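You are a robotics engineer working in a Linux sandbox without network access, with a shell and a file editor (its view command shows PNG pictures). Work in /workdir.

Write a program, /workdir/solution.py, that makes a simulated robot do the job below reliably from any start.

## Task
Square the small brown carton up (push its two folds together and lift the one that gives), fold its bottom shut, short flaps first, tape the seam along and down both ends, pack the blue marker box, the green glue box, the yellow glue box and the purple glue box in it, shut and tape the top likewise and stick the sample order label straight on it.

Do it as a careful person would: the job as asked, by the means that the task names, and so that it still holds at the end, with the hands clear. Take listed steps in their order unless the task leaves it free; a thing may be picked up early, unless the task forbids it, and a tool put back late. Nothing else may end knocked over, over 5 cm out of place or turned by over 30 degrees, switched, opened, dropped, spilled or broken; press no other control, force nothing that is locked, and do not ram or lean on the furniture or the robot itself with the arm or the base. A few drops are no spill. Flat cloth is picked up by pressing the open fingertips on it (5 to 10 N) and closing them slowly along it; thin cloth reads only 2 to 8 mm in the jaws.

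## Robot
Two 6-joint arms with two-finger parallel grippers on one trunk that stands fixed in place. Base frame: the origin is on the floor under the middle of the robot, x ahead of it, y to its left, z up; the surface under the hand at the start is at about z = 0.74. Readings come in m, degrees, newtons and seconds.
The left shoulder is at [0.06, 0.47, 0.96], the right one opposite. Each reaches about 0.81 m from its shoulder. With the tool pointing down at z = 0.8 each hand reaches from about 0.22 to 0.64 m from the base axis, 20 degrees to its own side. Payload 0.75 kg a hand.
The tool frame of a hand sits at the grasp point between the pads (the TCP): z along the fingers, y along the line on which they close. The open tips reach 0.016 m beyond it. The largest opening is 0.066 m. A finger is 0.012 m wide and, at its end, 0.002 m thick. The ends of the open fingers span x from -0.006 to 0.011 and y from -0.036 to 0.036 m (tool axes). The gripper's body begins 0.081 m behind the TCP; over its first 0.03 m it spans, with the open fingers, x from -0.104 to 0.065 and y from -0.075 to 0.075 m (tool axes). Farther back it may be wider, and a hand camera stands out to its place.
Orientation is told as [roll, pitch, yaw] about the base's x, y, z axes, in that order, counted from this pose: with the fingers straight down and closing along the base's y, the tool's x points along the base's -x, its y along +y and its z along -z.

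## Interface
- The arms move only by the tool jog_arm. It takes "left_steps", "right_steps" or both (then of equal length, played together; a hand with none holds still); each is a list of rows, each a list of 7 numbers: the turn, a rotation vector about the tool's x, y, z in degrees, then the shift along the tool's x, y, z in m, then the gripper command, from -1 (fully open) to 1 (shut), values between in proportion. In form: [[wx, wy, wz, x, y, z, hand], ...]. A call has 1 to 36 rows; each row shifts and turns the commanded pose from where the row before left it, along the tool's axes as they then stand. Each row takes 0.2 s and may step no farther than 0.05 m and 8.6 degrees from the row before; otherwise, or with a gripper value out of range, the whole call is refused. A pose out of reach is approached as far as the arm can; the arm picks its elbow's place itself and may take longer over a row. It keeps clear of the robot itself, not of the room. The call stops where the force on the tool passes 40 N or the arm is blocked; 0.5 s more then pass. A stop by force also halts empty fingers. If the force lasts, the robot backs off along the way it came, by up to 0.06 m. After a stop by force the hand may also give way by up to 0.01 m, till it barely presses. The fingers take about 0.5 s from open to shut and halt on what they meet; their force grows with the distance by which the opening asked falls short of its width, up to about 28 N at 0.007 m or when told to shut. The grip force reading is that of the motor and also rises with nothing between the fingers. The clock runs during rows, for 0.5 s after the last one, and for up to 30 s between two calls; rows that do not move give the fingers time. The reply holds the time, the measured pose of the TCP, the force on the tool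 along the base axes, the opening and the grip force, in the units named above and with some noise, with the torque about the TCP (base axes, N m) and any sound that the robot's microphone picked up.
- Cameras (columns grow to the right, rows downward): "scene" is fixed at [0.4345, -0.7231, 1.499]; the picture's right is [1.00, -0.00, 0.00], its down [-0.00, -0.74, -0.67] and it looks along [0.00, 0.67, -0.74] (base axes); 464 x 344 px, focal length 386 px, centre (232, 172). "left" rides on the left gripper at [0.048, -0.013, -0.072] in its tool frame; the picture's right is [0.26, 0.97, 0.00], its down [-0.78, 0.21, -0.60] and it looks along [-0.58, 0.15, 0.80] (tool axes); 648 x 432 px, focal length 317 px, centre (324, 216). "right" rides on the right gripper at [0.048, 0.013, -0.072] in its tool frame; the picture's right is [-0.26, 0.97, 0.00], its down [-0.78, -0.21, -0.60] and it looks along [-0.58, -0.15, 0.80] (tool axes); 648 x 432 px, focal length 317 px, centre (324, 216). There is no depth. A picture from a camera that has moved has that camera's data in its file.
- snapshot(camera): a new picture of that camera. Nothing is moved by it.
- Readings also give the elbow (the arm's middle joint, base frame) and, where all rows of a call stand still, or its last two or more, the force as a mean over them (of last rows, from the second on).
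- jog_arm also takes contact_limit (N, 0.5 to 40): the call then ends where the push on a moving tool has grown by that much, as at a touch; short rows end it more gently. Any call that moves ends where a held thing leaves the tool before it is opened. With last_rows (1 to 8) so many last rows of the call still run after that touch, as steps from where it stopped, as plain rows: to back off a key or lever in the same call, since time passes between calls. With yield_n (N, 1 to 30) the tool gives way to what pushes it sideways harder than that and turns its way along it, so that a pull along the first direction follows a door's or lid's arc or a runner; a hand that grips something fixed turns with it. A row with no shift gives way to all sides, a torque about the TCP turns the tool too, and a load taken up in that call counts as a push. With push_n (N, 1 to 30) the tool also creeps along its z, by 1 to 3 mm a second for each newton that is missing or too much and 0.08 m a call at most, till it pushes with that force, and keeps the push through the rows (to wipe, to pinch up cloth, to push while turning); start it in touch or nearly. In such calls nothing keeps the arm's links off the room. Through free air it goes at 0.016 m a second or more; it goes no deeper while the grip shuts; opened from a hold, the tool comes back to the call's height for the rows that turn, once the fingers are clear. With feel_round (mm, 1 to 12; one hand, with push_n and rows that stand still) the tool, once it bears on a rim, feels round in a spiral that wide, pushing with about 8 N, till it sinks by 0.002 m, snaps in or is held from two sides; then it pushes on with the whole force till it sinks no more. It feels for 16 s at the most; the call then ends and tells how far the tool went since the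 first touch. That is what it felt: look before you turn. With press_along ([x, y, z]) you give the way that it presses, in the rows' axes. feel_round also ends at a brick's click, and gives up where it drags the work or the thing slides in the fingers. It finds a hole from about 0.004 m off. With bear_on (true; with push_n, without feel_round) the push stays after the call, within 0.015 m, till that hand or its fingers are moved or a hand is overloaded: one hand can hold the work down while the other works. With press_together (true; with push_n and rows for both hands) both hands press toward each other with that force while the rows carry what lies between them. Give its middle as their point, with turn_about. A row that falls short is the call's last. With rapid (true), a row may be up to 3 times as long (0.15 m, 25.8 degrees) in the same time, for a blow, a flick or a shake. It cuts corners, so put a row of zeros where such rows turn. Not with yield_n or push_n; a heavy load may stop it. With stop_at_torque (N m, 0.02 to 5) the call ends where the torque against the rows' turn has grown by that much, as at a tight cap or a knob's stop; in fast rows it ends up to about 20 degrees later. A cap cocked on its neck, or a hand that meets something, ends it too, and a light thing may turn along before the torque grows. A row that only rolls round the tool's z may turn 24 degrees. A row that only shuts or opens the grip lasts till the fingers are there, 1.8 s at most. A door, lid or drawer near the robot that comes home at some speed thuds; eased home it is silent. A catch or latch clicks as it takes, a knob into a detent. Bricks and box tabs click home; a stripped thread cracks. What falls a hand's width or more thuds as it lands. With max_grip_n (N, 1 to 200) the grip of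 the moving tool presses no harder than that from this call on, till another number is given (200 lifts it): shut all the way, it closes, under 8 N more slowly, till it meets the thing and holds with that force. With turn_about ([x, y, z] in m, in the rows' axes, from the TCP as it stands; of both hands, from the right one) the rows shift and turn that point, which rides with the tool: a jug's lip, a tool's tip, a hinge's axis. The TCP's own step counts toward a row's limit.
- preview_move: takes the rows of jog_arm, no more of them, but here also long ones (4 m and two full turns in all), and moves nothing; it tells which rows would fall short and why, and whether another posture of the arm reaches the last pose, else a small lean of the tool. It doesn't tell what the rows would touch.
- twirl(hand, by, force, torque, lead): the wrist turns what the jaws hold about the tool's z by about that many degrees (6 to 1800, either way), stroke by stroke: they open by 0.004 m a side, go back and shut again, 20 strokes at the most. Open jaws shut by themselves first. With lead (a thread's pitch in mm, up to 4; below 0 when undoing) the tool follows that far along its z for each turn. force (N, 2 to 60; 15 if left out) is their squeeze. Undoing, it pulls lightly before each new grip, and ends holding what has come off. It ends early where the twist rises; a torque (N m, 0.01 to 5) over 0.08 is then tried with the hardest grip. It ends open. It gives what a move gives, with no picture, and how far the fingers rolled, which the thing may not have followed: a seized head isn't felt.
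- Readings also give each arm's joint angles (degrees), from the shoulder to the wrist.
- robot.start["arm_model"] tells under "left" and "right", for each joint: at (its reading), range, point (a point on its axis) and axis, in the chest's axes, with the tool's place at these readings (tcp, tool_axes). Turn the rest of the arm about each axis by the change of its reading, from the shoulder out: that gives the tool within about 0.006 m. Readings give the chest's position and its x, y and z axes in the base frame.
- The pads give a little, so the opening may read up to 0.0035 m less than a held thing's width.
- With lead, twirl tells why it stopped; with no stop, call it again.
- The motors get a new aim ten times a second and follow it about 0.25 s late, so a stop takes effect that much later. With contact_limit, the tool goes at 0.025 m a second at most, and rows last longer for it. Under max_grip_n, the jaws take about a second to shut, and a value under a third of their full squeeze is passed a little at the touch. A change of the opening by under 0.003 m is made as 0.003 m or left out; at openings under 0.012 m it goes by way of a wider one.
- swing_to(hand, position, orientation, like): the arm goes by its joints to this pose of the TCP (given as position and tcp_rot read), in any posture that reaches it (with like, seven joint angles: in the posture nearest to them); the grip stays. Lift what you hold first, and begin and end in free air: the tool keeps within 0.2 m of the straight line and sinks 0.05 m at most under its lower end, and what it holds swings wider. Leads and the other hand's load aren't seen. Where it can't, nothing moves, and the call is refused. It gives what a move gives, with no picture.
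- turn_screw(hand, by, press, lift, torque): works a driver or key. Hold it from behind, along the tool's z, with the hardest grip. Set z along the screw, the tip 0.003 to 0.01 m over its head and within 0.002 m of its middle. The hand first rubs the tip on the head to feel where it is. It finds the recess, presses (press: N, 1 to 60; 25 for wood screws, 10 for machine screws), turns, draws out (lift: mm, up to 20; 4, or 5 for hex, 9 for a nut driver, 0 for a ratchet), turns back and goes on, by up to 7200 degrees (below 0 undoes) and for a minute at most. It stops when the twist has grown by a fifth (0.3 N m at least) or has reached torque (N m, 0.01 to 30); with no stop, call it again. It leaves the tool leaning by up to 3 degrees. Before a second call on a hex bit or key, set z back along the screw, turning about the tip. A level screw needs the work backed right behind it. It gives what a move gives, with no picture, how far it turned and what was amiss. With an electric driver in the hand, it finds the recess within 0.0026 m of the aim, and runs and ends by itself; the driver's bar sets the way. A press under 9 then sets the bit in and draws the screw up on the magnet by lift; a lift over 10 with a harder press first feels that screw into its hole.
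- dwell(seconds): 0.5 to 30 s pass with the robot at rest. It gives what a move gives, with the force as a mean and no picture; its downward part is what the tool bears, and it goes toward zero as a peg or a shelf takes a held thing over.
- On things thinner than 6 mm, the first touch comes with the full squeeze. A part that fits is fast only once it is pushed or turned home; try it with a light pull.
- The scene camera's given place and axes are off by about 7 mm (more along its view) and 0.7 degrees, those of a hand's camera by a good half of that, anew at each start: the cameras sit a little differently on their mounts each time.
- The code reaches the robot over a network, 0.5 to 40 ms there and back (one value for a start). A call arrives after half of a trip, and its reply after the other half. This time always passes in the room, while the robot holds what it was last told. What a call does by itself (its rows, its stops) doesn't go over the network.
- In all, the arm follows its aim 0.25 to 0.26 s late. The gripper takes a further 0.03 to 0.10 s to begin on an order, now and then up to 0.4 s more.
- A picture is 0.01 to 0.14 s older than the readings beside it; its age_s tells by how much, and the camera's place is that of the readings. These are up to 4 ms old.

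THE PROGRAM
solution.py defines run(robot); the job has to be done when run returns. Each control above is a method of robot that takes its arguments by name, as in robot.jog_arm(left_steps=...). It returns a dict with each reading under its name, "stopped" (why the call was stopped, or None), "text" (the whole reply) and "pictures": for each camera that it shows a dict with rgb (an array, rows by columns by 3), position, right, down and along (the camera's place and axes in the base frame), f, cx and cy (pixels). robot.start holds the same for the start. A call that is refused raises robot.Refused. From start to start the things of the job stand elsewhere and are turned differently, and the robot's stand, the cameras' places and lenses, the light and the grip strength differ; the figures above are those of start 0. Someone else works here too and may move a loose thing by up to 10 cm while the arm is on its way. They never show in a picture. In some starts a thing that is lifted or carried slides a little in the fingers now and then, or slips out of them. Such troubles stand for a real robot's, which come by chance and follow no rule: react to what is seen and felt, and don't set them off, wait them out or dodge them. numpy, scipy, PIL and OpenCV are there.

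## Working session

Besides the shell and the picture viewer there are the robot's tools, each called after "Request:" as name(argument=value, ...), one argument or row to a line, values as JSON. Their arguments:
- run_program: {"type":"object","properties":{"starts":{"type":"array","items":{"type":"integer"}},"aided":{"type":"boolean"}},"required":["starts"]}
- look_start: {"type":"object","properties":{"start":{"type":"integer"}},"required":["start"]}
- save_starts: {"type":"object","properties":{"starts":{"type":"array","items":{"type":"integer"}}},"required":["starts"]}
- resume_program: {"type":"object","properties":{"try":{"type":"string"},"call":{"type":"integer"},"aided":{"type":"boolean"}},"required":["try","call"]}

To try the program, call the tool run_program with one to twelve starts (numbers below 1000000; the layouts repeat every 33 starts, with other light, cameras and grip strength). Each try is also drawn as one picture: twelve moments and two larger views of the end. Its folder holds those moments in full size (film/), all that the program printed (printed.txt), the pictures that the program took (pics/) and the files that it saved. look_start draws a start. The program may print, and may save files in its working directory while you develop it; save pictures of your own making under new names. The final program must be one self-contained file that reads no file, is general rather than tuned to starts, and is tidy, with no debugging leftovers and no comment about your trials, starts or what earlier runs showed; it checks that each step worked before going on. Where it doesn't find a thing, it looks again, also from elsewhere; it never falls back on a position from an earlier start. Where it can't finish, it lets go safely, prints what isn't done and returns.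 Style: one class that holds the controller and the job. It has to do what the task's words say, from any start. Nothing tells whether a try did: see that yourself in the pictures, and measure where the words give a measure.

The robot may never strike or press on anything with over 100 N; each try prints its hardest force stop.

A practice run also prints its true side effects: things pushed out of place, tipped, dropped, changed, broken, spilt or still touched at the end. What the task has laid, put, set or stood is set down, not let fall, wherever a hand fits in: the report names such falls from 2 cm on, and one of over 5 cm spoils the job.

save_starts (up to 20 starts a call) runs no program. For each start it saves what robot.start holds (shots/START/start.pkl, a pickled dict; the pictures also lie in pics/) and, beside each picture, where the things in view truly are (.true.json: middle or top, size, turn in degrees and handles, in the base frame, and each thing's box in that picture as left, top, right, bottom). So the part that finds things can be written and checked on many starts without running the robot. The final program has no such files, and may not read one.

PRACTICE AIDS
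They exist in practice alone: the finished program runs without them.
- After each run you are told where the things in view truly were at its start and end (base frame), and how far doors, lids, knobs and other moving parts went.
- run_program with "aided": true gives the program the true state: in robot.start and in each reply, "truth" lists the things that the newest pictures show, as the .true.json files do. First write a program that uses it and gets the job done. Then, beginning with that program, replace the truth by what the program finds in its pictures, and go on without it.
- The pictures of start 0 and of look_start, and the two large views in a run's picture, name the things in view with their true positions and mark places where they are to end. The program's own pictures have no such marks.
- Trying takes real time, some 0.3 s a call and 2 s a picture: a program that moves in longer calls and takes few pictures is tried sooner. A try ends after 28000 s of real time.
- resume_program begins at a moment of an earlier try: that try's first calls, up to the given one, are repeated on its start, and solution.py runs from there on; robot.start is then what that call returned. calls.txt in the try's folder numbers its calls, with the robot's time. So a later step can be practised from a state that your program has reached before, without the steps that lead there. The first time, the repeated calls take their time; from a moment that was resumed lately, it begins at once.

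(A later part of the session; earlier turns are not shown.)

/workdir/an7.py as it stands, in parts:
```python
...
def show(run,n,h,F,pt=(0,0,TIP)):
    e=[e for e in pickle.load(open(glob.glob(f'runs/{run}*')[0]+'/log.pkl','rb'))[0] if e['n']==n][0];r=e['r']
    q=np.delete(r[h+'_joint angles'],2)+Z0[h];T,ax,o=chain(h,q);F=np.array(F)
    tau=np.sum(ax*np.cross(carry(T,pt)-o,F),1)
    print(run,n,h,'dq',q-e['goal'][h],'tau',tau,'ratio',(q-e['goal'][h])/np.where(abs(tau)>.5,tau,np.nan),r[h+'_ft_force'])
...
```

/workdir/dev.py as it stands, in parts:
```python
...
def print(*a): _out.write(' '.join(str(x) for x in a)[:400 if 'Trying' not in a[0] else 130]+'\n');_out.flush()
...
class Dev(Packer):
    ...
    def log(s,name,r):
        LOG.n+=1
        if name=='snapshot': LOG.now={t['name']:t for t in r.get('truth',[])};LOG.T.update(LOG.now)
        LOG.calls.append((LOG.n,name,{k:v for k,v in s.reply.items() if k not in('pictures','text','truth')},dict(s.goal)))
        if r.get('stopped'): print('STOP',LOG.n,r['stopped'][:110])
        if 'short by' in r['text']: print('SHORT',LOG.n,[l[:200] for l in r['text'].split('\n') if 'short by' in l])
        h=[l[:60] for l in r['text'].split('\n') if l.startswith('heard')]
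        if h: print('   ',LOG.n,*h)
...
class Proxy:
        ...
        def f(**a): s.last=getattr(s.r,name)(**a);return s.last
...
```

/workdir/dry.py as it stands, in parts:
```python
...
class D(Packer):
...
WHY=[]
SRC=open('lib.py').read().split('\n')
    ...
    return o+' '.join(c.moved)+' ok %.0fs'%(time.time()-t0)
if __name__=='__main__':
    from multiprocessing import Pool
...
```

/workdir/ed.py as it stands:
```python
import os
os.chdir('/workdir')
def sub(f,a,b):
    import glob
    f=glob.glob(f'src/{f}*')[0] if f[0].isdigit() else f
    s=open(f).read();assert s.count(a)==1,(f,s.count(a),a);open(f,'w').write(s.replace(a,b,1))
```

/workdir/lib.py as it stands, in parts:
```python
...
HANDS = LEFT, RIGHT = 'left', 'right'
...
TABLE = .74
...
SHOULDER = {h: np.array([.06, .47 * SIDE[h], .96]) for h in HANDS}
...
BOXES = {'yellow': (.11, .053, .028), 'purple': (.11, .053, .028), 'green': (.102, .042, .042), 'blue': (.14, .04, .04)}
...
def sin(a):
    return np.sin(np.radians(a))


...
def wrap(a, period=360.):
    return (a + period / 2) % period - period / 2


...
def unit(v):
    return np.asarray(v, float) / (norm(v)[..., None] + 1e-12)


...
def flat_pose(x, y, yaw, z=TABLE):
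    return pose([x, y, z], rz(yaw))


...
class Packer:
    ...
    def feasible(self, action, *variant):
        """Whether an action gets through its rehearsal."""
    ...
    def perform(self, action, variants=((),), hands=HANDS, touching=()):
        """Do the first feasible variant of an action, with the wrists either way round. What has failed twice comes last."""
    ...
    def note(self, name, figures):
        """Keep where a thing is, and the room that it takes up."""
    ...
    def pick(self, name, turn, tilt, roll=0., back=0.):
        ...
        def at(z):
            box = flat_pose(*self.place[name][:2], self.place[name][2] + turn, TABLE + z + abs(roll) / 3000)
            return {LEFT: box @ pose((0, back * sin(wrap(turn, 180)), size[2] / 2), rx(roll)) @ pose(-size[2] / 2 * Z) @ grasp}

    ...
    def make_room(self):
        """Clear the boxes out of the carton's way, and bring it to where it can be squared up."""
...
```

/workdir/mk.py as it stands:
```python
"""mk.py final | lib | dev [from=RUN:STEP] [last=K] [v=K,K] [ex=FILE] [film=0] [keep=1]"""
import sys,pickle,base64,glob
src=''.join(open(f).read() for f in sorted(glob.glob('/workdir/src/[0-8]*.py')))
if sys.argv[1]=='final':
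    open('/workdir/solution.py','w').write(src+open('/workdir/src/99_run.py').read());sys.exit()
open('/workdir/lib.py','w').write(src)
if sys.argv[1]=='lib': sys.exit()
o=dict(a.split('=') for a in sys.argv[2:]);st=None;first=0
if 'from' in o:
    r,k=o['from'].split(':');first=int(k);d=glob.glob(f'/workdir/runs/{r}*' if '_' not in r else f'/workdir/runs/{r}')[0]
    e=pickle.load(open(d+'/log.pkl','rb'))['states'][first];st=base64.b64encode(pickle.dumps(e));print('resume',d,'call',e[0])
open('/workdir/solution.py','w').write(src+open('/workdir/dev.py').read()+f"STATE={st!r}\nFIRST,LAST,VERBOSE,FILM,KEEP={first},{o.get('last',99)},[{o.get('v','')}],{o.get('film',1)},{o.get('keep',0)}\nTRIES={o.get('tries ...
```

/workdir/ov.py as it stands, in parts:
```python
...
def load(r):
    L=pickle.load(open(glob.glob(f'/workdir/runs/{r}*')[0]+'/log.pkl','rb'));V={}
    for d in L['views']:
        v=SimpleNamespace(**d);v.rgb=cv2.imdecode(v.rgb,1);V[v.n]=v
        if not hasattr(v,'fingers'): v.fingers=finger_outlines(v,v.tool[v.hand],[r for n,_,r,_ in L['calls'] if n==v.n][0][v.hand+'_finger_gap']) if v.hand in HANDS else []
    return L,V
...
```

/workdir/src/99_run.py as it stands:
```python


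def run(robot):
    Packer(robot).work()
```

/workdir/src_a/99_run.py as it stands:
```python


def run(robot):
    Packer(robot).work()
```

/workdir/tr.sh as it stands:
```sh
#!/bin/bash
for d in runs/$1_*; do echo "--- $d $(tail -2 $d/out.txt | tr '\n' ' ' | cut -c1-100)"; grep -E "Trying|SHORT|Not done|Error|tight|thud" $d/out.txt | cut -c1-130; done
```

Request:
run_program(
  starts=[362,333,334,335,336,337],
  aided=true,
)

```text
start 362: the program ran to its end; ended at 1189 s after 633 calls; force stops 0; side effects: none; picture: runs/136_start362/film.png
truly, at the start (base frame, m): blue marker box middle [0.56, 0.259, 0.76], turned 176.0 degrees; small brown carton inside top [0.427, 0.074, 0.828], turned -123.0 degrees; green glue box middle [0.536, 0.349, 0.761], turned 33.0 degrees; yellow glue box middle [0.324, 0.27, 0.754], turned -43.0 degrees; purple glue box middle [0.405, 0.47, 0.754], turned 44.0 degrees; sample order label middle [0.561, -0.294, 0.815], turned -91.0 degrees; small brown carton back bottom flap middle [0.294, -0.042, 0.752], turned to 0.0 degrees (shut 90.0, open 0.0); small brown carton left bottom flap middle [0.408, 0.128, 0.749], turned to 0.0 degrees (shut 90.0, open 0.0); small brown carton back wall middle [0.373, -0.093, 0.752], turned to 178.0 degrees (shut 90.0, open 0.0); small brown carton front bottom flap middle [0.386, 0.1, 0.742], turned to 0.0 degrees (shut 90.0, open 0.0); small brown carton left wall middle [0.484, 0.079, 0.749], turned to 2.0 degrees (shut 90.0, open 0.0); small brown carton back top flap middle [0.451, -0.144, 0.752], turned to 0.0 degrees (shut 90.0, open 0.0); small brown carton front top flap middle [0.543, -0.001, 0.742], turned to 0.0 degrees (shut 90.0, open 0.0);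 small brown carton left top flap middle [0.559, 0.03, 0.749], turned to 0.0 degrees (shut 90.0, open 0.0)
truly, at the end (base frame, m): small brown carton middle [0.355, -0.138, 0.792], turned 160.0 degrees; sample order label middle [0.368, -0.092, 0.845], turned -110.0 degrees; blue tape gun middle [0.477, -0.489, 0.769], turned 16.0 degrees; small brown carton front top flap middle [0.37, -0.097, 0.843], turned to 90.6 degrees (shut 90.0, open 0.0); label feeder middle [0.587, -0.295, 0.777], turned -91.0 degrees; small brown carton left top flap middle [0.456, -0.084, 0.829], turned to 103.1 degrees (shut 90.0, open 0.0)
truly, parts that move: small brown carton back bottom flap turns from 90 (shut) to 0 (open) degrees: 0 at the start, 0 to 90.6 on the way, 90.2 at the end; small brown carton left bottom flap turns from 90 (shut) to 0 (open) degrees: 0 at the start, 0 to 172 on the way, 89.9 at the end; small brown carton back wall turns from 90 (shut) to 0 (open) degrees: 178 at the start, 47.3 to 178 on the way, 92.2 at the end; small brown carton front bottom flap turns from 90 (shut) to 0 (open) degrees: 0 at the start, 0 to 90.6 on the way, 90.2 at the end; small brown carton left wall turns from 90 (shut) to 0 (open) degrees: 2 at the start, 2 to 132.7 on the way, 87.8 at the end; small brown carton back top flap turns from 90 (shut) to 0 (open) degrees: 0 at the start, -44.1 to 90.6 on the way, 90.5 at the end; small brown carton front top flap turns from 90 (shut) to 0 (open) degrees: 0 at the start, -37.4 to 90.6 on the way, 90.6 at the end; small brown carton left top flap turns from 90 (shut) to 0 (open) degrees: 0 at the start, -40.6 to 172 on the way, 103.1 at the end

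start 333: the program ran to its end; ended at 208 s after 109 calls; force stops 0; side effects: none; picture: runs/136_start333/film.png
truly, at the start (base frame, m): blue marker box middle [0.467, 0.415, 0.76], turned 49.0 degrees; small brown carton inside top [0.288, -0.053, 0.828], turned -75.0 degrees; green glue box middle [0.577, 0.003, 0.761], turned 27.0 degrees; yellow glue box middle [0.268, 0.207, 0.754], turned -159.0 degrees; purple glue box middle [0.282, 0.362, 0.754], turned -131.0 degrees; sample order label middle [0.482, -0.383, 0.815], turned -81.0 degrees; small brown carton left bottom flap middle [0.235, -0.03, 0.749], turned to 0.0 degrees (shut 90.0, open 0.0); small brown carton left wall middle [0.322, -0.007, 0.749], turned to 2.0 degrees (shut 90.0, open 0.0); small brown carton front bottom flap middle [0.24, -0.065, 0.742], turned to 0.0 degrees (shut 90.0, open 0.0); small brown carton left top flap middle [0.409, 0.016, 0.749], turned to 0.0 degrees (shut 90.0, open 0.0); small brown carton front top flap middle [0.421, -0.017, 0.742], turned to 0.0 degrees (shut 90.0, open 0.0); small brown carton back bottom flap middle [0.283, -0.229, 0.752], turned to 0.0 degrees (shut 90.0, open 0.0); small brown carton back wall middle [0.374, -0.206, 0.752], turned to 178.0 degrees (shut 90.0, open 0.0); small brown carton back top flap middle [0.465, -0.182, 0.752], turned to 0.0 degrees (shut 90.0, open 0.0)
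truly, at the end (base frame, m): blue marker box middle [0.295, 0.482, 0.76], turned 0.0 degrees; small brown carton inside top [0.288, -0.053, 0.828], turned -75.0 degrees; green glue box middle [0.577, 0.003, 0.761], turned 27.0 degrees; yellow glue box middle [0.413, 0.443, 0.754], turned 90.0 degrees; purple glue box middle [0.282, 0.362, 0.754], turned -131.0 degrees; sample order label middle [0.482, -0.383, 0.815], turned -81.0 degrees; label feeder middle [0.508, -0.379, 0.777], turned -81.0 degrees; blue tape gun middle [0.391, -0.525, 0.769], turned 0.0 degrees; small brown carton back wall middle [0.374, -0.206, 0.752], turned to 178.0 degrees (shut 90.0, open 0.0); small brown carton back bottom flap middle [0.283, -0.229, 0.752], turned to 0.0 degrees (shut 90.0, open 0.0)
truly, parts that move: small brown carton left bottom flap turns from 90 (shut) to 0 (open) degrees: 0 at the start, 0 to 0 on the way, 0 at the end; small brown carton left wall turns from 90 (shut) to 0 (open) degrees: 2 at the start, 2 to 2 on the way, 2 at the end; small brown carton front bottom flap turns from 90 (shut) to 0 (open) degrees: 0 at the start, 0 to 0 on the way, 0 at the end; small brown carton left top flap turns from 90 (shut) to 0 (open) degrees: 0 at the start, 0 to 0 on the way, 0 at the end; small brown carton front top flap turns from 90 (shut) to 0 (open) degrees: 0 at the start, 0 to 0 on the way, 0 at the end; small brown carton back bottom flap turns from 90 (shut) to 0 (open) degrees: 0 at the start, 0 to 0 on the way, 0 at the end; small brown carton back wall turns from 90 (shut) to 0 (open) degrees: 178 at the start, 178 to 178 on the way, 178 at the end; small brown carton back top flap turns from 90 (shut) to 0 (open) degrees: 0 at the start, 0 to 0 on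 the way, 0 at the end

start 334: the program ran to its end; ended at 1127 s after 595 calls; force stops 0; side effects: none; picture: runs/136_start334/film.png
truly, at the start (base frame, m): small brown carton middle [0.271, -0.051, 0.742], turned -68.0 degrees; blue marker box middle [0.542, 0.165, 0.76], turned 76.0 degrees; small brown carton inside top [0.229, -0.068, 0.828], turned -68.0 degrees; green glue box middle [0.379, 0.209, 0.761], turned 136.0 degrees; yellow glue box middle [0.251, 0.18, 0.754], turned -118.0 degrees; purple glue box middle [0.357, 0.354, 0.754], turned 30.0 degrees; sample order label middle [0.411, -0.393, 0.815], turned -80.0 degrees; small brown carton left wall middle [0.257, -0.018, 0.749], turned to 2.0 degrees (shut 90.0, open 0.0); small brown carton left top flap middle [0.34, 0.016, 0.749], turned to 0.0 degrees (shut 90.0, open 0.0); small brown carton front top flap middle [0.357, -0.015, 0.742], turned to 0.0 degrees (shut 90.0, open 0.0); small brown carton left bottom flap middle [0.174, -0.053, 0.749], turned to 0.0 degrees (shut 90.0, open 0.0); small brown carton front bottom flap middle [0.184, -0.087, 0.742], turned to 0.0 degrees (shut 90.0, open 0.0); small brown carton back wall middle [0.335, -0.208, 0.752], turned to 178.0 degrees (shut 90.0, open 0.0); small brown carton back top flap middle [0.422, -0.172, 0.752], turned to 0.0 degrees (shut 90.0, open 0.0); small brown carton back bottom flap middle [0.249, -0.244, 0.752], turned to 0.0 degrees (shut 90.0, open 0.0); label feeder middle [0.437, -0.389, 0.777], turned -80.0 degrees
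truly, at the end (base frame, m): small brown carton middle [0.36, -0.135, 0.792], turned 160.0 degrees; sample order label middle [0.372, -0.088, 0.845], turned -109.0 degrees; label feeder middle [0.437, -0.389, 0.777], turned -80.0 degrees; blue tape gun middle [0.412, -0.566, 0.769], turned 16.0 degrees; small brown carton front top flap middle [0.375, -0.094, 0.843], turned to 90.5 degrees (shut 90.0, open 0.0); small brown carton left top flap middle [0.462, -0.081, 0.829], turned to 103.8 degrees (shut 90.0, open 0.0)
truly, parts that move: small brown carton left wall turns from 90 (shut) to 0 (open) degrees: 2 at the start, 2 to 131.7 on the way, 87.8 at the end; small brown carton left top flap turns from 90 (shut) to 0 (open) degrees: 0 at the start, -39.8 to 172 on the way, 103.8 at the end; small brown carton front top flap turns from 90 (shut) to 0 (open) degrees: 0 at the start, -36.7 to 90.6 on the way, 90.5 at the end; small brown carton left bottom flap turns from 90 (shut) to 0 (open) degrees: 0 at the start, -0.7 to 172 on the way, 89.9 at the end; small brown carton front bottom flap turns from 90 (shut) to 0 (open) degrees: 0 at the start, -1.2 to 90.6 on the way, 90.2 at the end; small brown carton back wall turns from 90 (shut) to 0 (open) degrees: 178 at the start, 48.3 to 178 on the way, 92.2 at the end; small brown carton back top flap turns from 90 (shut) to 0 (open) degrees: 0 at the start, -42.4 to 90.6 on the way, 90.5 at the end; small brown carton back bottom flap turns from 90 (shut) to 0 (open) degrees: 0 at the start, 0 to 90.6 on the way, 90.2 at the end

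start 335: the program ran to its end; ended at 1078 s after 562 calls; force stops 0; side effects: none; picture: runs/136_start335/film.png
truly, at the start (base frame, m): blue marker box middle [0.618, 0.383, 0.76], turned 100.0 degrees; small brown carton inside top [0.301, 0.062, 0.828], turned -75.0 degrees; green glue box middle [0.552, 0.028, 0.761], turned -62.0 degrees; yellow glue box middle [0.323, 0.302, 0.754], turned -103.0 degrees; purple glue box middle [0.266, 0.462, 0.754], turned 16.0 degrees; sample order label middle [0.385, -0.283, 0.815], turned -86.0 degrees; small brown carton back bottom flap middle [0.297, -0.115, 0.752], turned to 0.0 degrees (shut 90.0, open 0.0); small brown carton front bottom flap middle [0.254, 0.049, 0.742], turned to 0.0 degrees (shut 90.0, open 0.0); small brown carton left top flap middle [0.422, 0.13, 0.749], turned to 0.0 degrees (shut 90.0, open 0.0); small brown carton back wall middle [0.387, -0.091, 0.752], turned to 178.0 degrees (shut 90.0, open 0.0); small brown carton left bottom flap middle [0.248, 0.084, 0.749], turned to 0.0 degrees (shut 90.0, open 0.0); small brown carton left wall middle [0.335, 0.107, 0.749], turned to 2.0 degrees (shut 90.0, open 0.0); small brown carton front top flap middle [0.435, 0.097, 0.742], turned to 0.0 degrees (shut 90.0, open 0.0); small brown carton back top flap middle [0.478, -0.067, 0.752], turned to 0.0 degrees (shut 90.0, open 0.0); label feeder middle [0.411, -0.281, 0.777], turned -86.0 degrees
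truly, at the end (base frame, m): small brown carton middle [0.342, -0.131, 0.792], turned 158.0 degrees; sample order label middle [0.357, -0.089, 0.844], turned -112.0 degrees; label feeder middle [0.409, -0.281, 0.777], turned -86.0 degrees; blue tape gun middle [0.48, -0.478, 0.769], turned 16.0 degrees; small brown carton front top flap middle [0.358, -0.091, 0.842], turned to 90.8 degrees (shut 90.0, open 0.0)
truly, parts that move: small brown carton back bottom flap turns from 90 (shut) to 0 (open) degrees: 0 at the start, 0 to 90.8 on the way, 90.2 at the end; small brown carton front bottom flap turns from 90 (shut) to 0 (open) degrees: 0 at the start, 0 to 90.8 on the way, 90.2 at the end; small brown carton left top flap turns from 90 (shut) to 0 (open) degrees: 0 at the start, -39.5 to 172 on the way, 103.9 at the end; small brown carton back wall turns from 90 (shut) to 0 (open) degrees: 178 at the start, 46.2 to 178 on the way, 91.2 at the end; small brown carton left bottom flap turns from 90 (shut) to 0 (open) degrees: 0 at the start, -0.1 to 172 on the way, 89.9 at the end; small brown carton left wall turns from 90 (shut) to 0 (open) degrees: 2 at the start, 2 to 133.8 on the way, 88.8 at the end; small brown carton front top flap turns from 90 (shut) to 0 (open) degrees: 0 at the start, -40.3 to 90.8 on the way, 90.8 at the end; small brown carton back top flap turns from 90 (shut) to 0 (open) degrees: 0 at the start, -43.8 to 90.8 on the way, 90.7 at the end

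start 336: the program ran to its end; ended at 1039 s after 554 calls; force stops 0; side effects: none; picture: runs/136_start336/film.png
truly, at the start (base frame, m): blue marker box middle [0.537, 0.167, 0.76], turned -84.0 degrees; small brown carton inside top [0.265, -0.02, 0.828], turned -79.0 degrees; green glue box middle [0.481, 0.432, 0.761], turned 70.0 degrees; yellow glue box middle [0.326, 0.203, 0.754], turned -54.0 degrees; purple glue box middle [0.312, 0.34, 0.754], turned -74.0 degrees; sample order label middle [0.44, -0.352, 0.815], turned -83.0 degrees; small brown carton left wall middle [0.301, 0.024, 0.749], turned to 2.0 degrees (shut 90.0, open 0.0); small brown carton front bottom flap middle [0.216, -0.03, 0.742], turned to 0.0 degrees (shut 90.0, open 0.0); small brown carton left bottom flap middle [0.213, 0.006, 0.749], turned to 0.0 degrees (shut 90.0, open 0.0); small brown carton back wall middle [0.342, -0.177, 0.752], turned to 178.0 degrees (shut 90.0, open 0.0); small brown carton left top flap middle [0.39, 0.041, 0.749], turned to 0.0 degrees (shut 90.0, open 0.0); small brown carton back bottom flap middle [0.25, -0.196, 0.752], turned to 0.0 degrees (shut 90.0, open 0.0); small brown carton front top flap middle [0.4, 0.008, 0.742], turned to 0.0 degrees (shut 90.0, open 0.0); small brown carton back top flap middle [0.434, -0.159, 0.752], turned to 0.0 degrees (shut 90.0, open 0.0); label feeder middle [0.466, -0.348, 0.777], turned -83.0 degrees
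truly, at the end (base frame, m): small brown carton middle [0.349, -0.134, 0.792], turned 158.0 degrees; sample order label middle [0.363, -0.089, 0.845], turned -112.0 degrees; label feeder middle [0.466, -0.348, 0.777], turned -83.0 degrees; blue tape gun middle [0.458, -0.529, 0.769], turned 14.0 degrees; small brown carton front top flap middle [0.366, -0.094, 0.843], turned to 90.6 degrees (shut 90.0, open 0.0); small brown carton left top flap middle [0.453, -0.084, 0.829], turned to 103.6 degrees (shut 90.0, open 0.0)
truly, parts that move: small brown carton left wall turns from 90 (shut) to 0 (open) degrees: 2 at the start, 2 to 133.1 on the way, 87.8 at the end; small brown carton front bottom flap turns from 90 (shut) to 0 (open) degrees: 0 at the start, 0 to 90.6 on the way, 90.2 at the end; small brown carton left bottom flap turns from 90 (shut) to 0 (open) degrees: 0 at the start, -0.1 to 172 on the way, 89.9 at the end; small brown carton back wall turns from 90 (shut) to 0 (open) degrees: 178 at the start, 46.9 to 178 on the way, 92.2 at the end; small brown carton left top flap turns from 90 (shut) to 0 (open) degrees: 0 at the start, -39.2 to 172 on the way, 103.6 at the end; small brown carton back bottom flap turns from 90 (shut) to 0 (open) degrees: 0 at the start, 0 to 90.6 on the way, 90.2 at the end; small brown carton front top flap turns from 90 (shut) to 0 (open) degrees: 0 at the start, -40.3 to 90.6 on the way, 90.6 at the end; small brown carton back top flap turns from 90 (shut) to 0 (open) degrees: 0 at the start, -43.1 to 90.6 on the way, 90.5 at the end

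start 337: the program ran to its end; ended at 1057 s after 550 calls; force stops 0; side effects: none; picture: runs/136_start337/film.png
truly, at the start (base frame, m): small brown carton middle [0.38, 0.125, 0.742], turned -90.0 degrees; blue marker box middle [0.518, 0.299, 0.76], turned -13.0 degrees; small brown carton inside top [0.335, 0.125, 0.828], turned -90.0 degrees; green glue box middle [0.532, 0.497, 0.761], turned 172.0 degrees; yellow glue box middle [0.351, 0.32, 0.754], turned 148.0 degrees; purple glue box middle [0.382, 0.445, 0.754], turned 72.0 degrees; sample order label middle [0.475, -0.26, 0.815], turned -90.0 degrees; small brown carton back wall middle [0.38, -0.045, 0.752], turned to 178.0 degrees (shut 90.0, open 0.0); small brown carton back bottom flap middle [0.286, -0.045, 0.752], turned to 0.0 degrees (shut 90.0, open 0.0); small brown carton back top flap middle [0.474, -0.045, 0.752], turned to 0.0 degrees (shut 90.0, open 0.0); small brown carton front bottom flap middle [0.286, 0.125, 0.742], turned to 0.0 degrees (shut 90.0, open 0.0); small brown carton left wall middle [0.38, 0.16, 0.749], turned to 2.0 degrees (shut 90.0, open 0.0); small brown carton left bottom flap middle [0.29, 0.16, 0.749], turned to 0.0 degrees (shut 90.0, open 0.0); small brown carton front top flap middle [0.474, 0.125, 0.742], turned to 0.0 degrees (shut 90.0, open 0.0); small brown carton left top flap middle [0.47, 0.16, 0.749], turned to 0.0 degrees (shut 90.0, open 0.0); label feeder middle [0.501, -0.26, 0.777], turned -90.0 degrees
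truly, at the end (base frame, m): small brown carton middle [0.356, -0.138, 0.792], turned 159.0 degrees; sample order label middle [0.369, -0.093, 0.844], turned -110.0 degrees; blue tape gun middle [0.421, -0.394, 0.769], turned 0.0 degrees; label feeder middle [0.501, -0.26, 0.777], turned -90.0 degrees; small brown carton front top flap middle [0.372, -0.098, 0.843], turned to 90.7 degrees (shut 90.0, open 0.0)
truly, parts that move: small brown carton back wall turns from 90 (shut) to 0 (open) degrees: 178 at the start, 46.5 to 178 on the way, 91.5 at the end; small brown carton back bottom flap turns from 90 (shut) to 0 (open) degrees: 0 at the start, 0 to 90.8 on the way, 90.2 at the end; small brown carton back top flap turns from 90 (shut) to 0 (open) degrees: 0 at the start, -41.3 to 90.7 on the way, 90.6 at the end; small brown carton front bottom flap turns from 90 (shut) to 0 (open) degrees: 0 at the start, 0 to 90.8 on the way, 90.2 at the end; small brown carton left wall turns from 90 (shut) to 0 (open) degrees: 2 at the start, 2 to 133.5 on the way, 88.5 at the end; small brown carton left bottom flap turns from 90 (shut) to 0 (open) degrees: 0 at the start, -0.7 to 172 on the way, 89.9 at the end; small brown carton front top flap turns from 90 (shut) to 0 (open) degrees: 0 at the start, -40.6 to 90.7 on the way, 90.7 at the end; small brown carton left top flap turns from 90 (shut) to 0 (open) degrees: 0 at the start, -38.6 to 172 on the way, 103.9 at the end
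```

```bash
cd /workdir; ./tr.sh 136; for d in runs/136_*; do awk '/== 12/,/== 14/' $d/out.txt | grep -E "inside|nudge" | cut -c1-100; echo; done
```

```text
--- runs/136_start333 Not done: make room; square the carton up; stand it on its top; fold the short bottom flaps; fold th
Trying to make room: the arms cannot get at it
Trying to make room: the arms cannot get at it
Trying to make room: the arms cannot get at it
Trying to make room: the arms cannot get at it
Trying to make room: the arms cannot get at it
Trying to make room: the arms cannot get at it
Trying to make room: the arms cannot get at it
Trying to make room: the arms cannot get at it
Not done: make room; square the carton up; stand it on its top; fold the short bottom flaps; fold the long bottom flaps; tape the 
--- runs/136_start334 The carton is packed, taped and labelled. time 1127.1 calls 595 
  tight right 7
Trying to stick the label on: the label is not where it was
--- runs/136_start335 The carton is packed, taped and labelled. time 1077.8 calls 562 
Trying to pack the purple box: stopped in row 4 (left hand): the held thing left the tool; the commanded pose is now the measured 
--- runs/136_start336 The carton is packed, taped and labelled. time 1039.3 calls 554 
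--- runs/136_start337 The carton is packed, taped and labelled. time 1056.8 calls 550 
  tight right 9
--- runs/136_start362 The carton is packed, taped and labelled. time 1188.9 calls 633 
Trying to make room: stopped in row 1 (left hand): the held thing left the tool; the commanded pose is now the measured one
Trying to pack the purple box: the purple is not where it was
Trying to stick the label on: the label is not where it was

  inside p=54,-84 y(3,58,23,0,2) p(52,-30,21,-89,0) g(-10,-28,25,-89,0)
  do nudge [20, 180] [0]
  inside p=36,-84 y(4,57,23,0,2) p(34,-30,21,-89,0) g(-14,-28,25,-89,0)
  inside g=-13,-74 y(4,57,23,0,2) p(34,-30,21,-89,0) g(-14,-28,25,-89,0)
  inside b=-4,-74 y(4,57,23,0,1) p(34,-30,21,-89,0) g(-14,-28,25,-89,0) b(-4,-7,66,-90,0)
  inside p=36,-84 y(4,57,23,0,1) p(34,-30,21,-89,0) g(-14,-28,25,-89,0) b(-4,-7,66,-90,0)

  inside p=44,-84 y(2,59,22,0,0) p(42,-29,21,-88,0) g(-12,-29,25,-89,0)
  do nudge [12, 180] [0]
  inside p=36,-84 y(1,58,21,0,0) p(34,-28,21,-88,0) g(-14,-30,25,-88,0)
  inside g=-13,-76 y(1,58,21,0,0) p(34,-28,21,-88,0) g(-14,-30,25,-88,0)
  inside b=-8,-76 y(1,58,21,0,0) p(34,-28,21,-88,0) g(-14,-30,25,-88,0) b(-8,-10,66,-89,0)
  inside p=32,-84 y(1,58,21,0,0) p(34,-28,21,-88,0) g(-14,-30,25,-88,0) b(-8,-10,66,-89,0)

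  inside p=58,-84 y(-7,58,27,0,5) p(55,-28,22,87,1) g(-10,-31,25,-89,0)
  do nudge [20, 180] [0]
  inside p=36,-84 y(-6,59,25,0,3) p(36,-29,22,-90,0) g(-12,-30,25,-90,0)
  inside g=-13,-76 y(-6,59,25,0,3) p(36,-29,22,-90,0) g(-12,-30,25,-90,0)
  inside b=-4,-74 y(-6,59,25,0,3) p(36,-29,22,-90,0) g(-12,-30,25,-90,0) b(-6,-8,66,-90,0)
  inside p=38,-84 y(-6,59,25,0,3) p(36,-29,22,-90,0) g(-12,-30,25,-90,0) b(-6,-8,66,-90,0)
  do nudge [12, 180] [0]
  inside p=36,-84 y(-7,58,24,0,3) p(35,-29,21,-89,0) g(-13,-31,25,-89,0) b(-8,-8,66,-89,0)

  inside p=48,-84 y(0,59,22,0,0) p(46,-29,21,-89,0) g(-13,-29,25,-90,0)
  do nudge [20, 180] [0]
  inside p=36,-84 y(1,59,22,0,0) p(34,-30,21,-89,0) g(-14,-29,25,-89,0)
  inside g=-13,-74 y(1,59,22,0,0) p(34,-30,21,-89,0) g(-14,-29,25,-89,0)
  inside b=0,-74 y(1,59,22,0,0) p(34,-30,21,-89,0) g(-14,-29,25,-89,0) b(0,-10,66,-90,0)
  inside p=36,-84 y(1,59,22,0,0) p(34,-30,21,-89,0) g(-14,-29,25,-89,0) b(0,-10,66,-90,0)

  inside p=50,-78 y(-5,58,27,0,5) p(50,-30,22,-89,0) g(-13,-30,25,-89,0)
  do nudge [20, 180] [0]
  inside p=36,-84 y(-4,59,26,0,5) p(35,-29,21,-89,0) g(-13,-30,25,-89,0)
  inside g=-13,-78 y(-4,59,26,0,5) p(35,-29,21,-89,0) g(-13,-30,25,-89,0)
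  inside b=-6,-84 y(-4,59,26,0,5) p(35,-29,21,-89,0) g(-13,-30,25,-89,0) b(-3,-11,66,89,0)
  inside p=36,-84 y(-4,59,26,0,5) p(35,-29,21,-89,0) g(-13,-30,25,-89,0) b(-3,-11,66,89,0)
```

```bash
cd /workdir && head -30 runs/136_start333/out.txt | cut -c1-150; awk '/== 1 /,/== 2 /' runs/1[0-2]*_start{300,201,102}/out.txt 2>/dev/null | grep " do " | cut -c1-100; cat > t_gb.py <<'E'
import dry,pickle,sys,glob
from dry import *
def state(run,step):
    L=pickle.load(open(glob.glob(f'runs/{run}*')[0]+'/log.pkl','rb'));c=D(0);c.__dict__.update(pickle.loads(L['states'][step][1]));c.title='x';c.adrift={h:False for h in HANDS};return c
if __name__=='__main__':
    c=state(sys.argv[1],1);print({n:np.round(f[:3],3) for n,f in c.place.items()});print(np.round([c.table.min(0),c.table.max(0)],3))
    for s in c.world['leaflet']: print('leaflet',np.round([s.min(0),s.max(0)],3).tolist())
    WHY.clear();t=time.time()
    try: c.make_room()
    except Trouble as e: print(e)
    print(c.moved,time.time()-t)
    import re
    print(Counter((SRC[l-1].strip()[:40],re.sub(r'[-\d.]+','',w)[:90]) for l,w,v,f in WHY).most_common(14))
E
python3 mk.py lib; OMP_NUM_THREADS=1 python3 t_gb.py 136_start333
```

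```text
== 0 look over the table n0 t0
[39] end 
== 1 make room n39 t44
  do carry_off [0, 10, 0, 0] [0]
  conf 42 blue (-1,-1,-1) 86 0
  conf 44 blue (-1,-1,0) 118 0
  inspect 48 (-1,0,1,0,-1,0) 0.98 102 
  do put [1] [0]
  do carry_off [0, 10, 0, 0] [0]
  conf 54 yellow (0,-2,-1) 40 0
  conf 57 yellow (-1,0,0) 66 0
  inspect 61 (-2,0,0,0,-1,0) 0.99 113 
  do put [1] [0]
Trying to make room: the arms cannot get at it
  see 76 blue  (300,481,1) moved(0,1,1) err(5,-1,1) 0.96 86
  see 82 yellow NOT (420,440,-90) moved(0,0,0) err(7,-3,0) 0.71 47 0.70 49 flat 5
  see 86 yellow  (419,442,-91) moved(-1,2,-1) err(6,-1,-1) 0.76 95 0.73 96 flat 5
Trying to make room: the arms cannot get at it
Trying to make room: the arms cannot get at it
Trying to make room: the arms cannot get at it
Trying to make room: the arms cannot get at it
Trying to make room: the arms cannot get at it
Trying to make room: the arms cannot get at it
Trying to make room: the arms cannot get at it
[106] end B(331,-41,742) y-75 t0 
Not done: make room; square the carton up; stand it on its top; fold the short bottom flaps; fold the long bottom flaps; tape the bottom; put the gun 
time 207.8 calls 109
{'carton': array([  0.35,  -0.13, -75.68]), 'gun': array([ 0.39, -0.53, -0.02]), 'label': array([ 0.48, -0.39,  8.64]), 'yellow': array([ 0.27,  0.21, 21.2 ]), 'purple': array([ 0.29,  0.36, 48.29]), 'green': array([ 0.58, -0.  , 27.32]), 'blue': array([ 0.47,  0.41, 49.9 ])}
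[[ 0.18 -0.73  0.  ]
 [ 0.8   0.52  1.  ]]
leaflet [[0.658, -0.273, 0.726], [0.96, 0.257, 1.021]]
the arms cannot get at it
['b', 'y', '?g[ 0.58 -0.   27.32]'] 5.811797380447388
[(('self.reach(at(.1))', 'the place is out of reach'), 711), (('self.reach(at(way[0], .08))', 'the place is out of reach'), 592), (('self.move(at(.07))', 'the left arm would come to its limits torque'), 6), (('self.probe(at(0))', 'the left arm cannot follow its way'), 4), (('self.probe(at(0))', "the left arm would touch something {'beside': (, )}"), 2), (('self.move(at(.045))', 'the left arm cannot follow its way'), 2), (('self.move(at(.045))', 'the left arm would come to its limits [           ]'), 1)]
```

```bash
cd /workdir && python3 - <<'E'
from ed import *
sub('40',"""            box = flat_pose(*self.place[name][:2], self.place[name][2] + turn, TABLE + z + abs(roll) / 3000)
""","""            box = flat_pose(*self.place[name][:2], self.place[name][2] + turn, TABLE + z + max(0, .025 + .033 * sin(abs(roll)) - size[2]))
""")
E
python3 mk.py lib; cat > t_gm.py <<'E'
from t_gb import *
G=list(product((0,180,-15,15,165,195,-25,25,155,205),(10,-15,25,-30,35,-40,45,-50,55),(0,-12,12,-24,24),(0,.025)))
def f(a):
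    s,n=a;c=D(s);c.title='x';p=c.place[n].copy();u=unit((np.r_[p[:2],0]-SHOULDER[LEFT])*[1,1,0]);o=f'{s} {n} {np.round(p,2)}'
    c.world={k:v for k,v in c.world.items() if k not in BOXES}
    for d in (0,.01,.025,.05):
        c.note(n,p+np.r_[u[:2]*d,0])
        ok=[g for g in G if c.feasible(lambda: c.perform(partial(c.pick,n),[g],[LEFT],[n]))]
        ok.sort(key=lambda g:2*abs(wrap(g[0],180))+abs(g[1])+2*abs(g[2])+500*g[3])
        o+=f'\n   +{d} {len(ok)} old {sum(abs(g[2])<20 and g[1] not in(-40,-50,55) for g in ok)} {str(ok[:4]).replace(" ","")}'
    return o
from multiprocessing import Pool
with Pool(2) as p:
    for o in p.imap(f,[(3,'green'),(5,'green'),(26,'green'),(26,'blue'),(15,'blue'),(17,'blue')]): print(o)
E
time OMP_NUM_THREADS=1 python3 t_gm.py
```

```text
3 green [ 0.58  0.   27.  ]
   +0 20 old 1 [(-15,25,-24,0.025),(165,-40,24,0),(-15,45,-24,0),(-15,35,-24,0.025)]
   +0.01 6 old 0 [(-25,45,-24,0),(-25,35,-24,0.025),(155,-50,24,0),(-25,55,-24,0)]
   +0.025 0 old 0 []
   +0.05 0 old 0 []
5 green [  0.55   0.03 -62.  ]
   +0 231 old 85 [(180,-30,0,0),(0,35,0,0),(0,25,0,0.025),(180,-40,0,0)]
   +0.01 213 old 71 [(180,-30,0,0),(0,35,0,0),(0,25,0,0.025),(180,-40,0,0)]
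   +0.025 158 old 51 [(180,-40,0,0),(0,45,0,0),(0,35,0,0.025),(180,-50,0,0)]
   +0.05 60 old 14 [(0,45,0,0.025),(0,55,0,0.025),(0,35,12,0.025),(180,-50,-12,0)]
26 green [ 0.72  0.33 36.  ]
   +0 139 old 35 [(180,-30,12,0),(0,45,0,0.025),(0,35,-12,0),(0,25,-12,0.025)]
   +0.01 104 old 23 [(0,25,-12,0.025),(180,-40,12,0),(0,55,0,0.025),(0,45,-12,0)]
   +0.025 53 old 10 [(0,45,-12,0.025),(0,35,-24,0),(0,25,-24,0.025),(-15,45,0,0.025)]
   +0.05 8 old 1 [(-25,55,0,0.025),(-15,55,-12,0.025),(-25,45,-12,0.025),(-15,45,-24,0.025)]
26 blue [  0.68   0.21 -24.  ]
   +0 217 old 76 [(0,35,0,0),(0,25,0,0.025),(0,45,0,0),(0,35,0,0.025)]
   +0.01 182 old 61 [(0,35,0,0),(0,25,0,0.025),(0,45,0,0),(0,35,0,0.025)]
   +0.025 120 old 39 [(0,45,0,0),(0,35,0,0.025),(0,45,0,0.025),(0,45,-12,0)]
   +0.05 36 old 9 [(0,45,0,0.025),(0,45,-12,0.025),(0,45,12,0.025),(-15,45,0,0.025)]
15 blue [  0.64   0.13 -18.  ]
   +0 207 old 72 [(180,-30,0,0),(0,35,0,0),(0,25,0,0.025),(180,-40,0,0)]
   +0.01 175 old 56 [(0,35,0,0),(0,25,0,0.025),(180,-40,0,0),(0,45,0,0)]
   +0.025 51 old 17 [(-15,45,0,0),(-15,35,0,0.025),(165,-50,0,0),(-15,45,0,0.025)]
   +0.05 1 old 0 [(-25,45,24,0.025)]
17 blue [  0.67   0.21 -70.  ]
   +0 169 old 48 [(0,45,0,0),(0,35,0,0.025),(0,25,12,0),(180,-50,0,0)]
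   +0.01 133 old 32 [(0,45,0,0.025),(0,35,12,0),(0,25,12,0.025),(180,-15,-24,0)]
   +0.025 64 old 10 [(0,35,12,0.025),(0,25,24,0),(180,-50,-12,0),(180,-30,-24,0)]
   +0.05 0 old 0 []
real	0m37.755s
user	1m6.207s
sys	0m0.237s
```

```bash
cd /workdir && grep -n -A5 -E "^def (tips|corner|pointing|frame|shifted)" src/05_math.py src/06_solid.py | cut -d- -f3- | cut -c1-170
```

```text
src/05_math.py:51:def frame(z, x):
    """The axes whose z is given and whose x is as near as can be to the given one."""
    z = unit(z)
    x = unit(np.asarray(x, float) - z * np.dot(x, z))
    return np.column_stack([x, np.cross(z, x), z])


src/05_math.py:86:def shifted(T, step):
    return pose(T[:3, 3] + step, T[:3, :3])


def turned(T, vector, about):
    R = rot(vector)

src/05_math.py:103:def pointing(way, tilt):
    """The tool's axes when it points down, tilted toward a level direction, with the camera underneath."""
    return frame(way * sin(tilt) - Z * cos(tilt), -way * cos(tilt) - Z * sin(tilt))


src/05_math.py:108:def tips(p, R):
    """The tool's pose with the ends of its fingers at a point."""
    return pose(p - R[:, 2] * TIP, R)


src/05_math.py:113:def corner(p, R):
    """The tool's pose with the front corners of its fingers at a point."""
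    return tips(p + R[:, 0] * .006, R)


# ---- The arms
```

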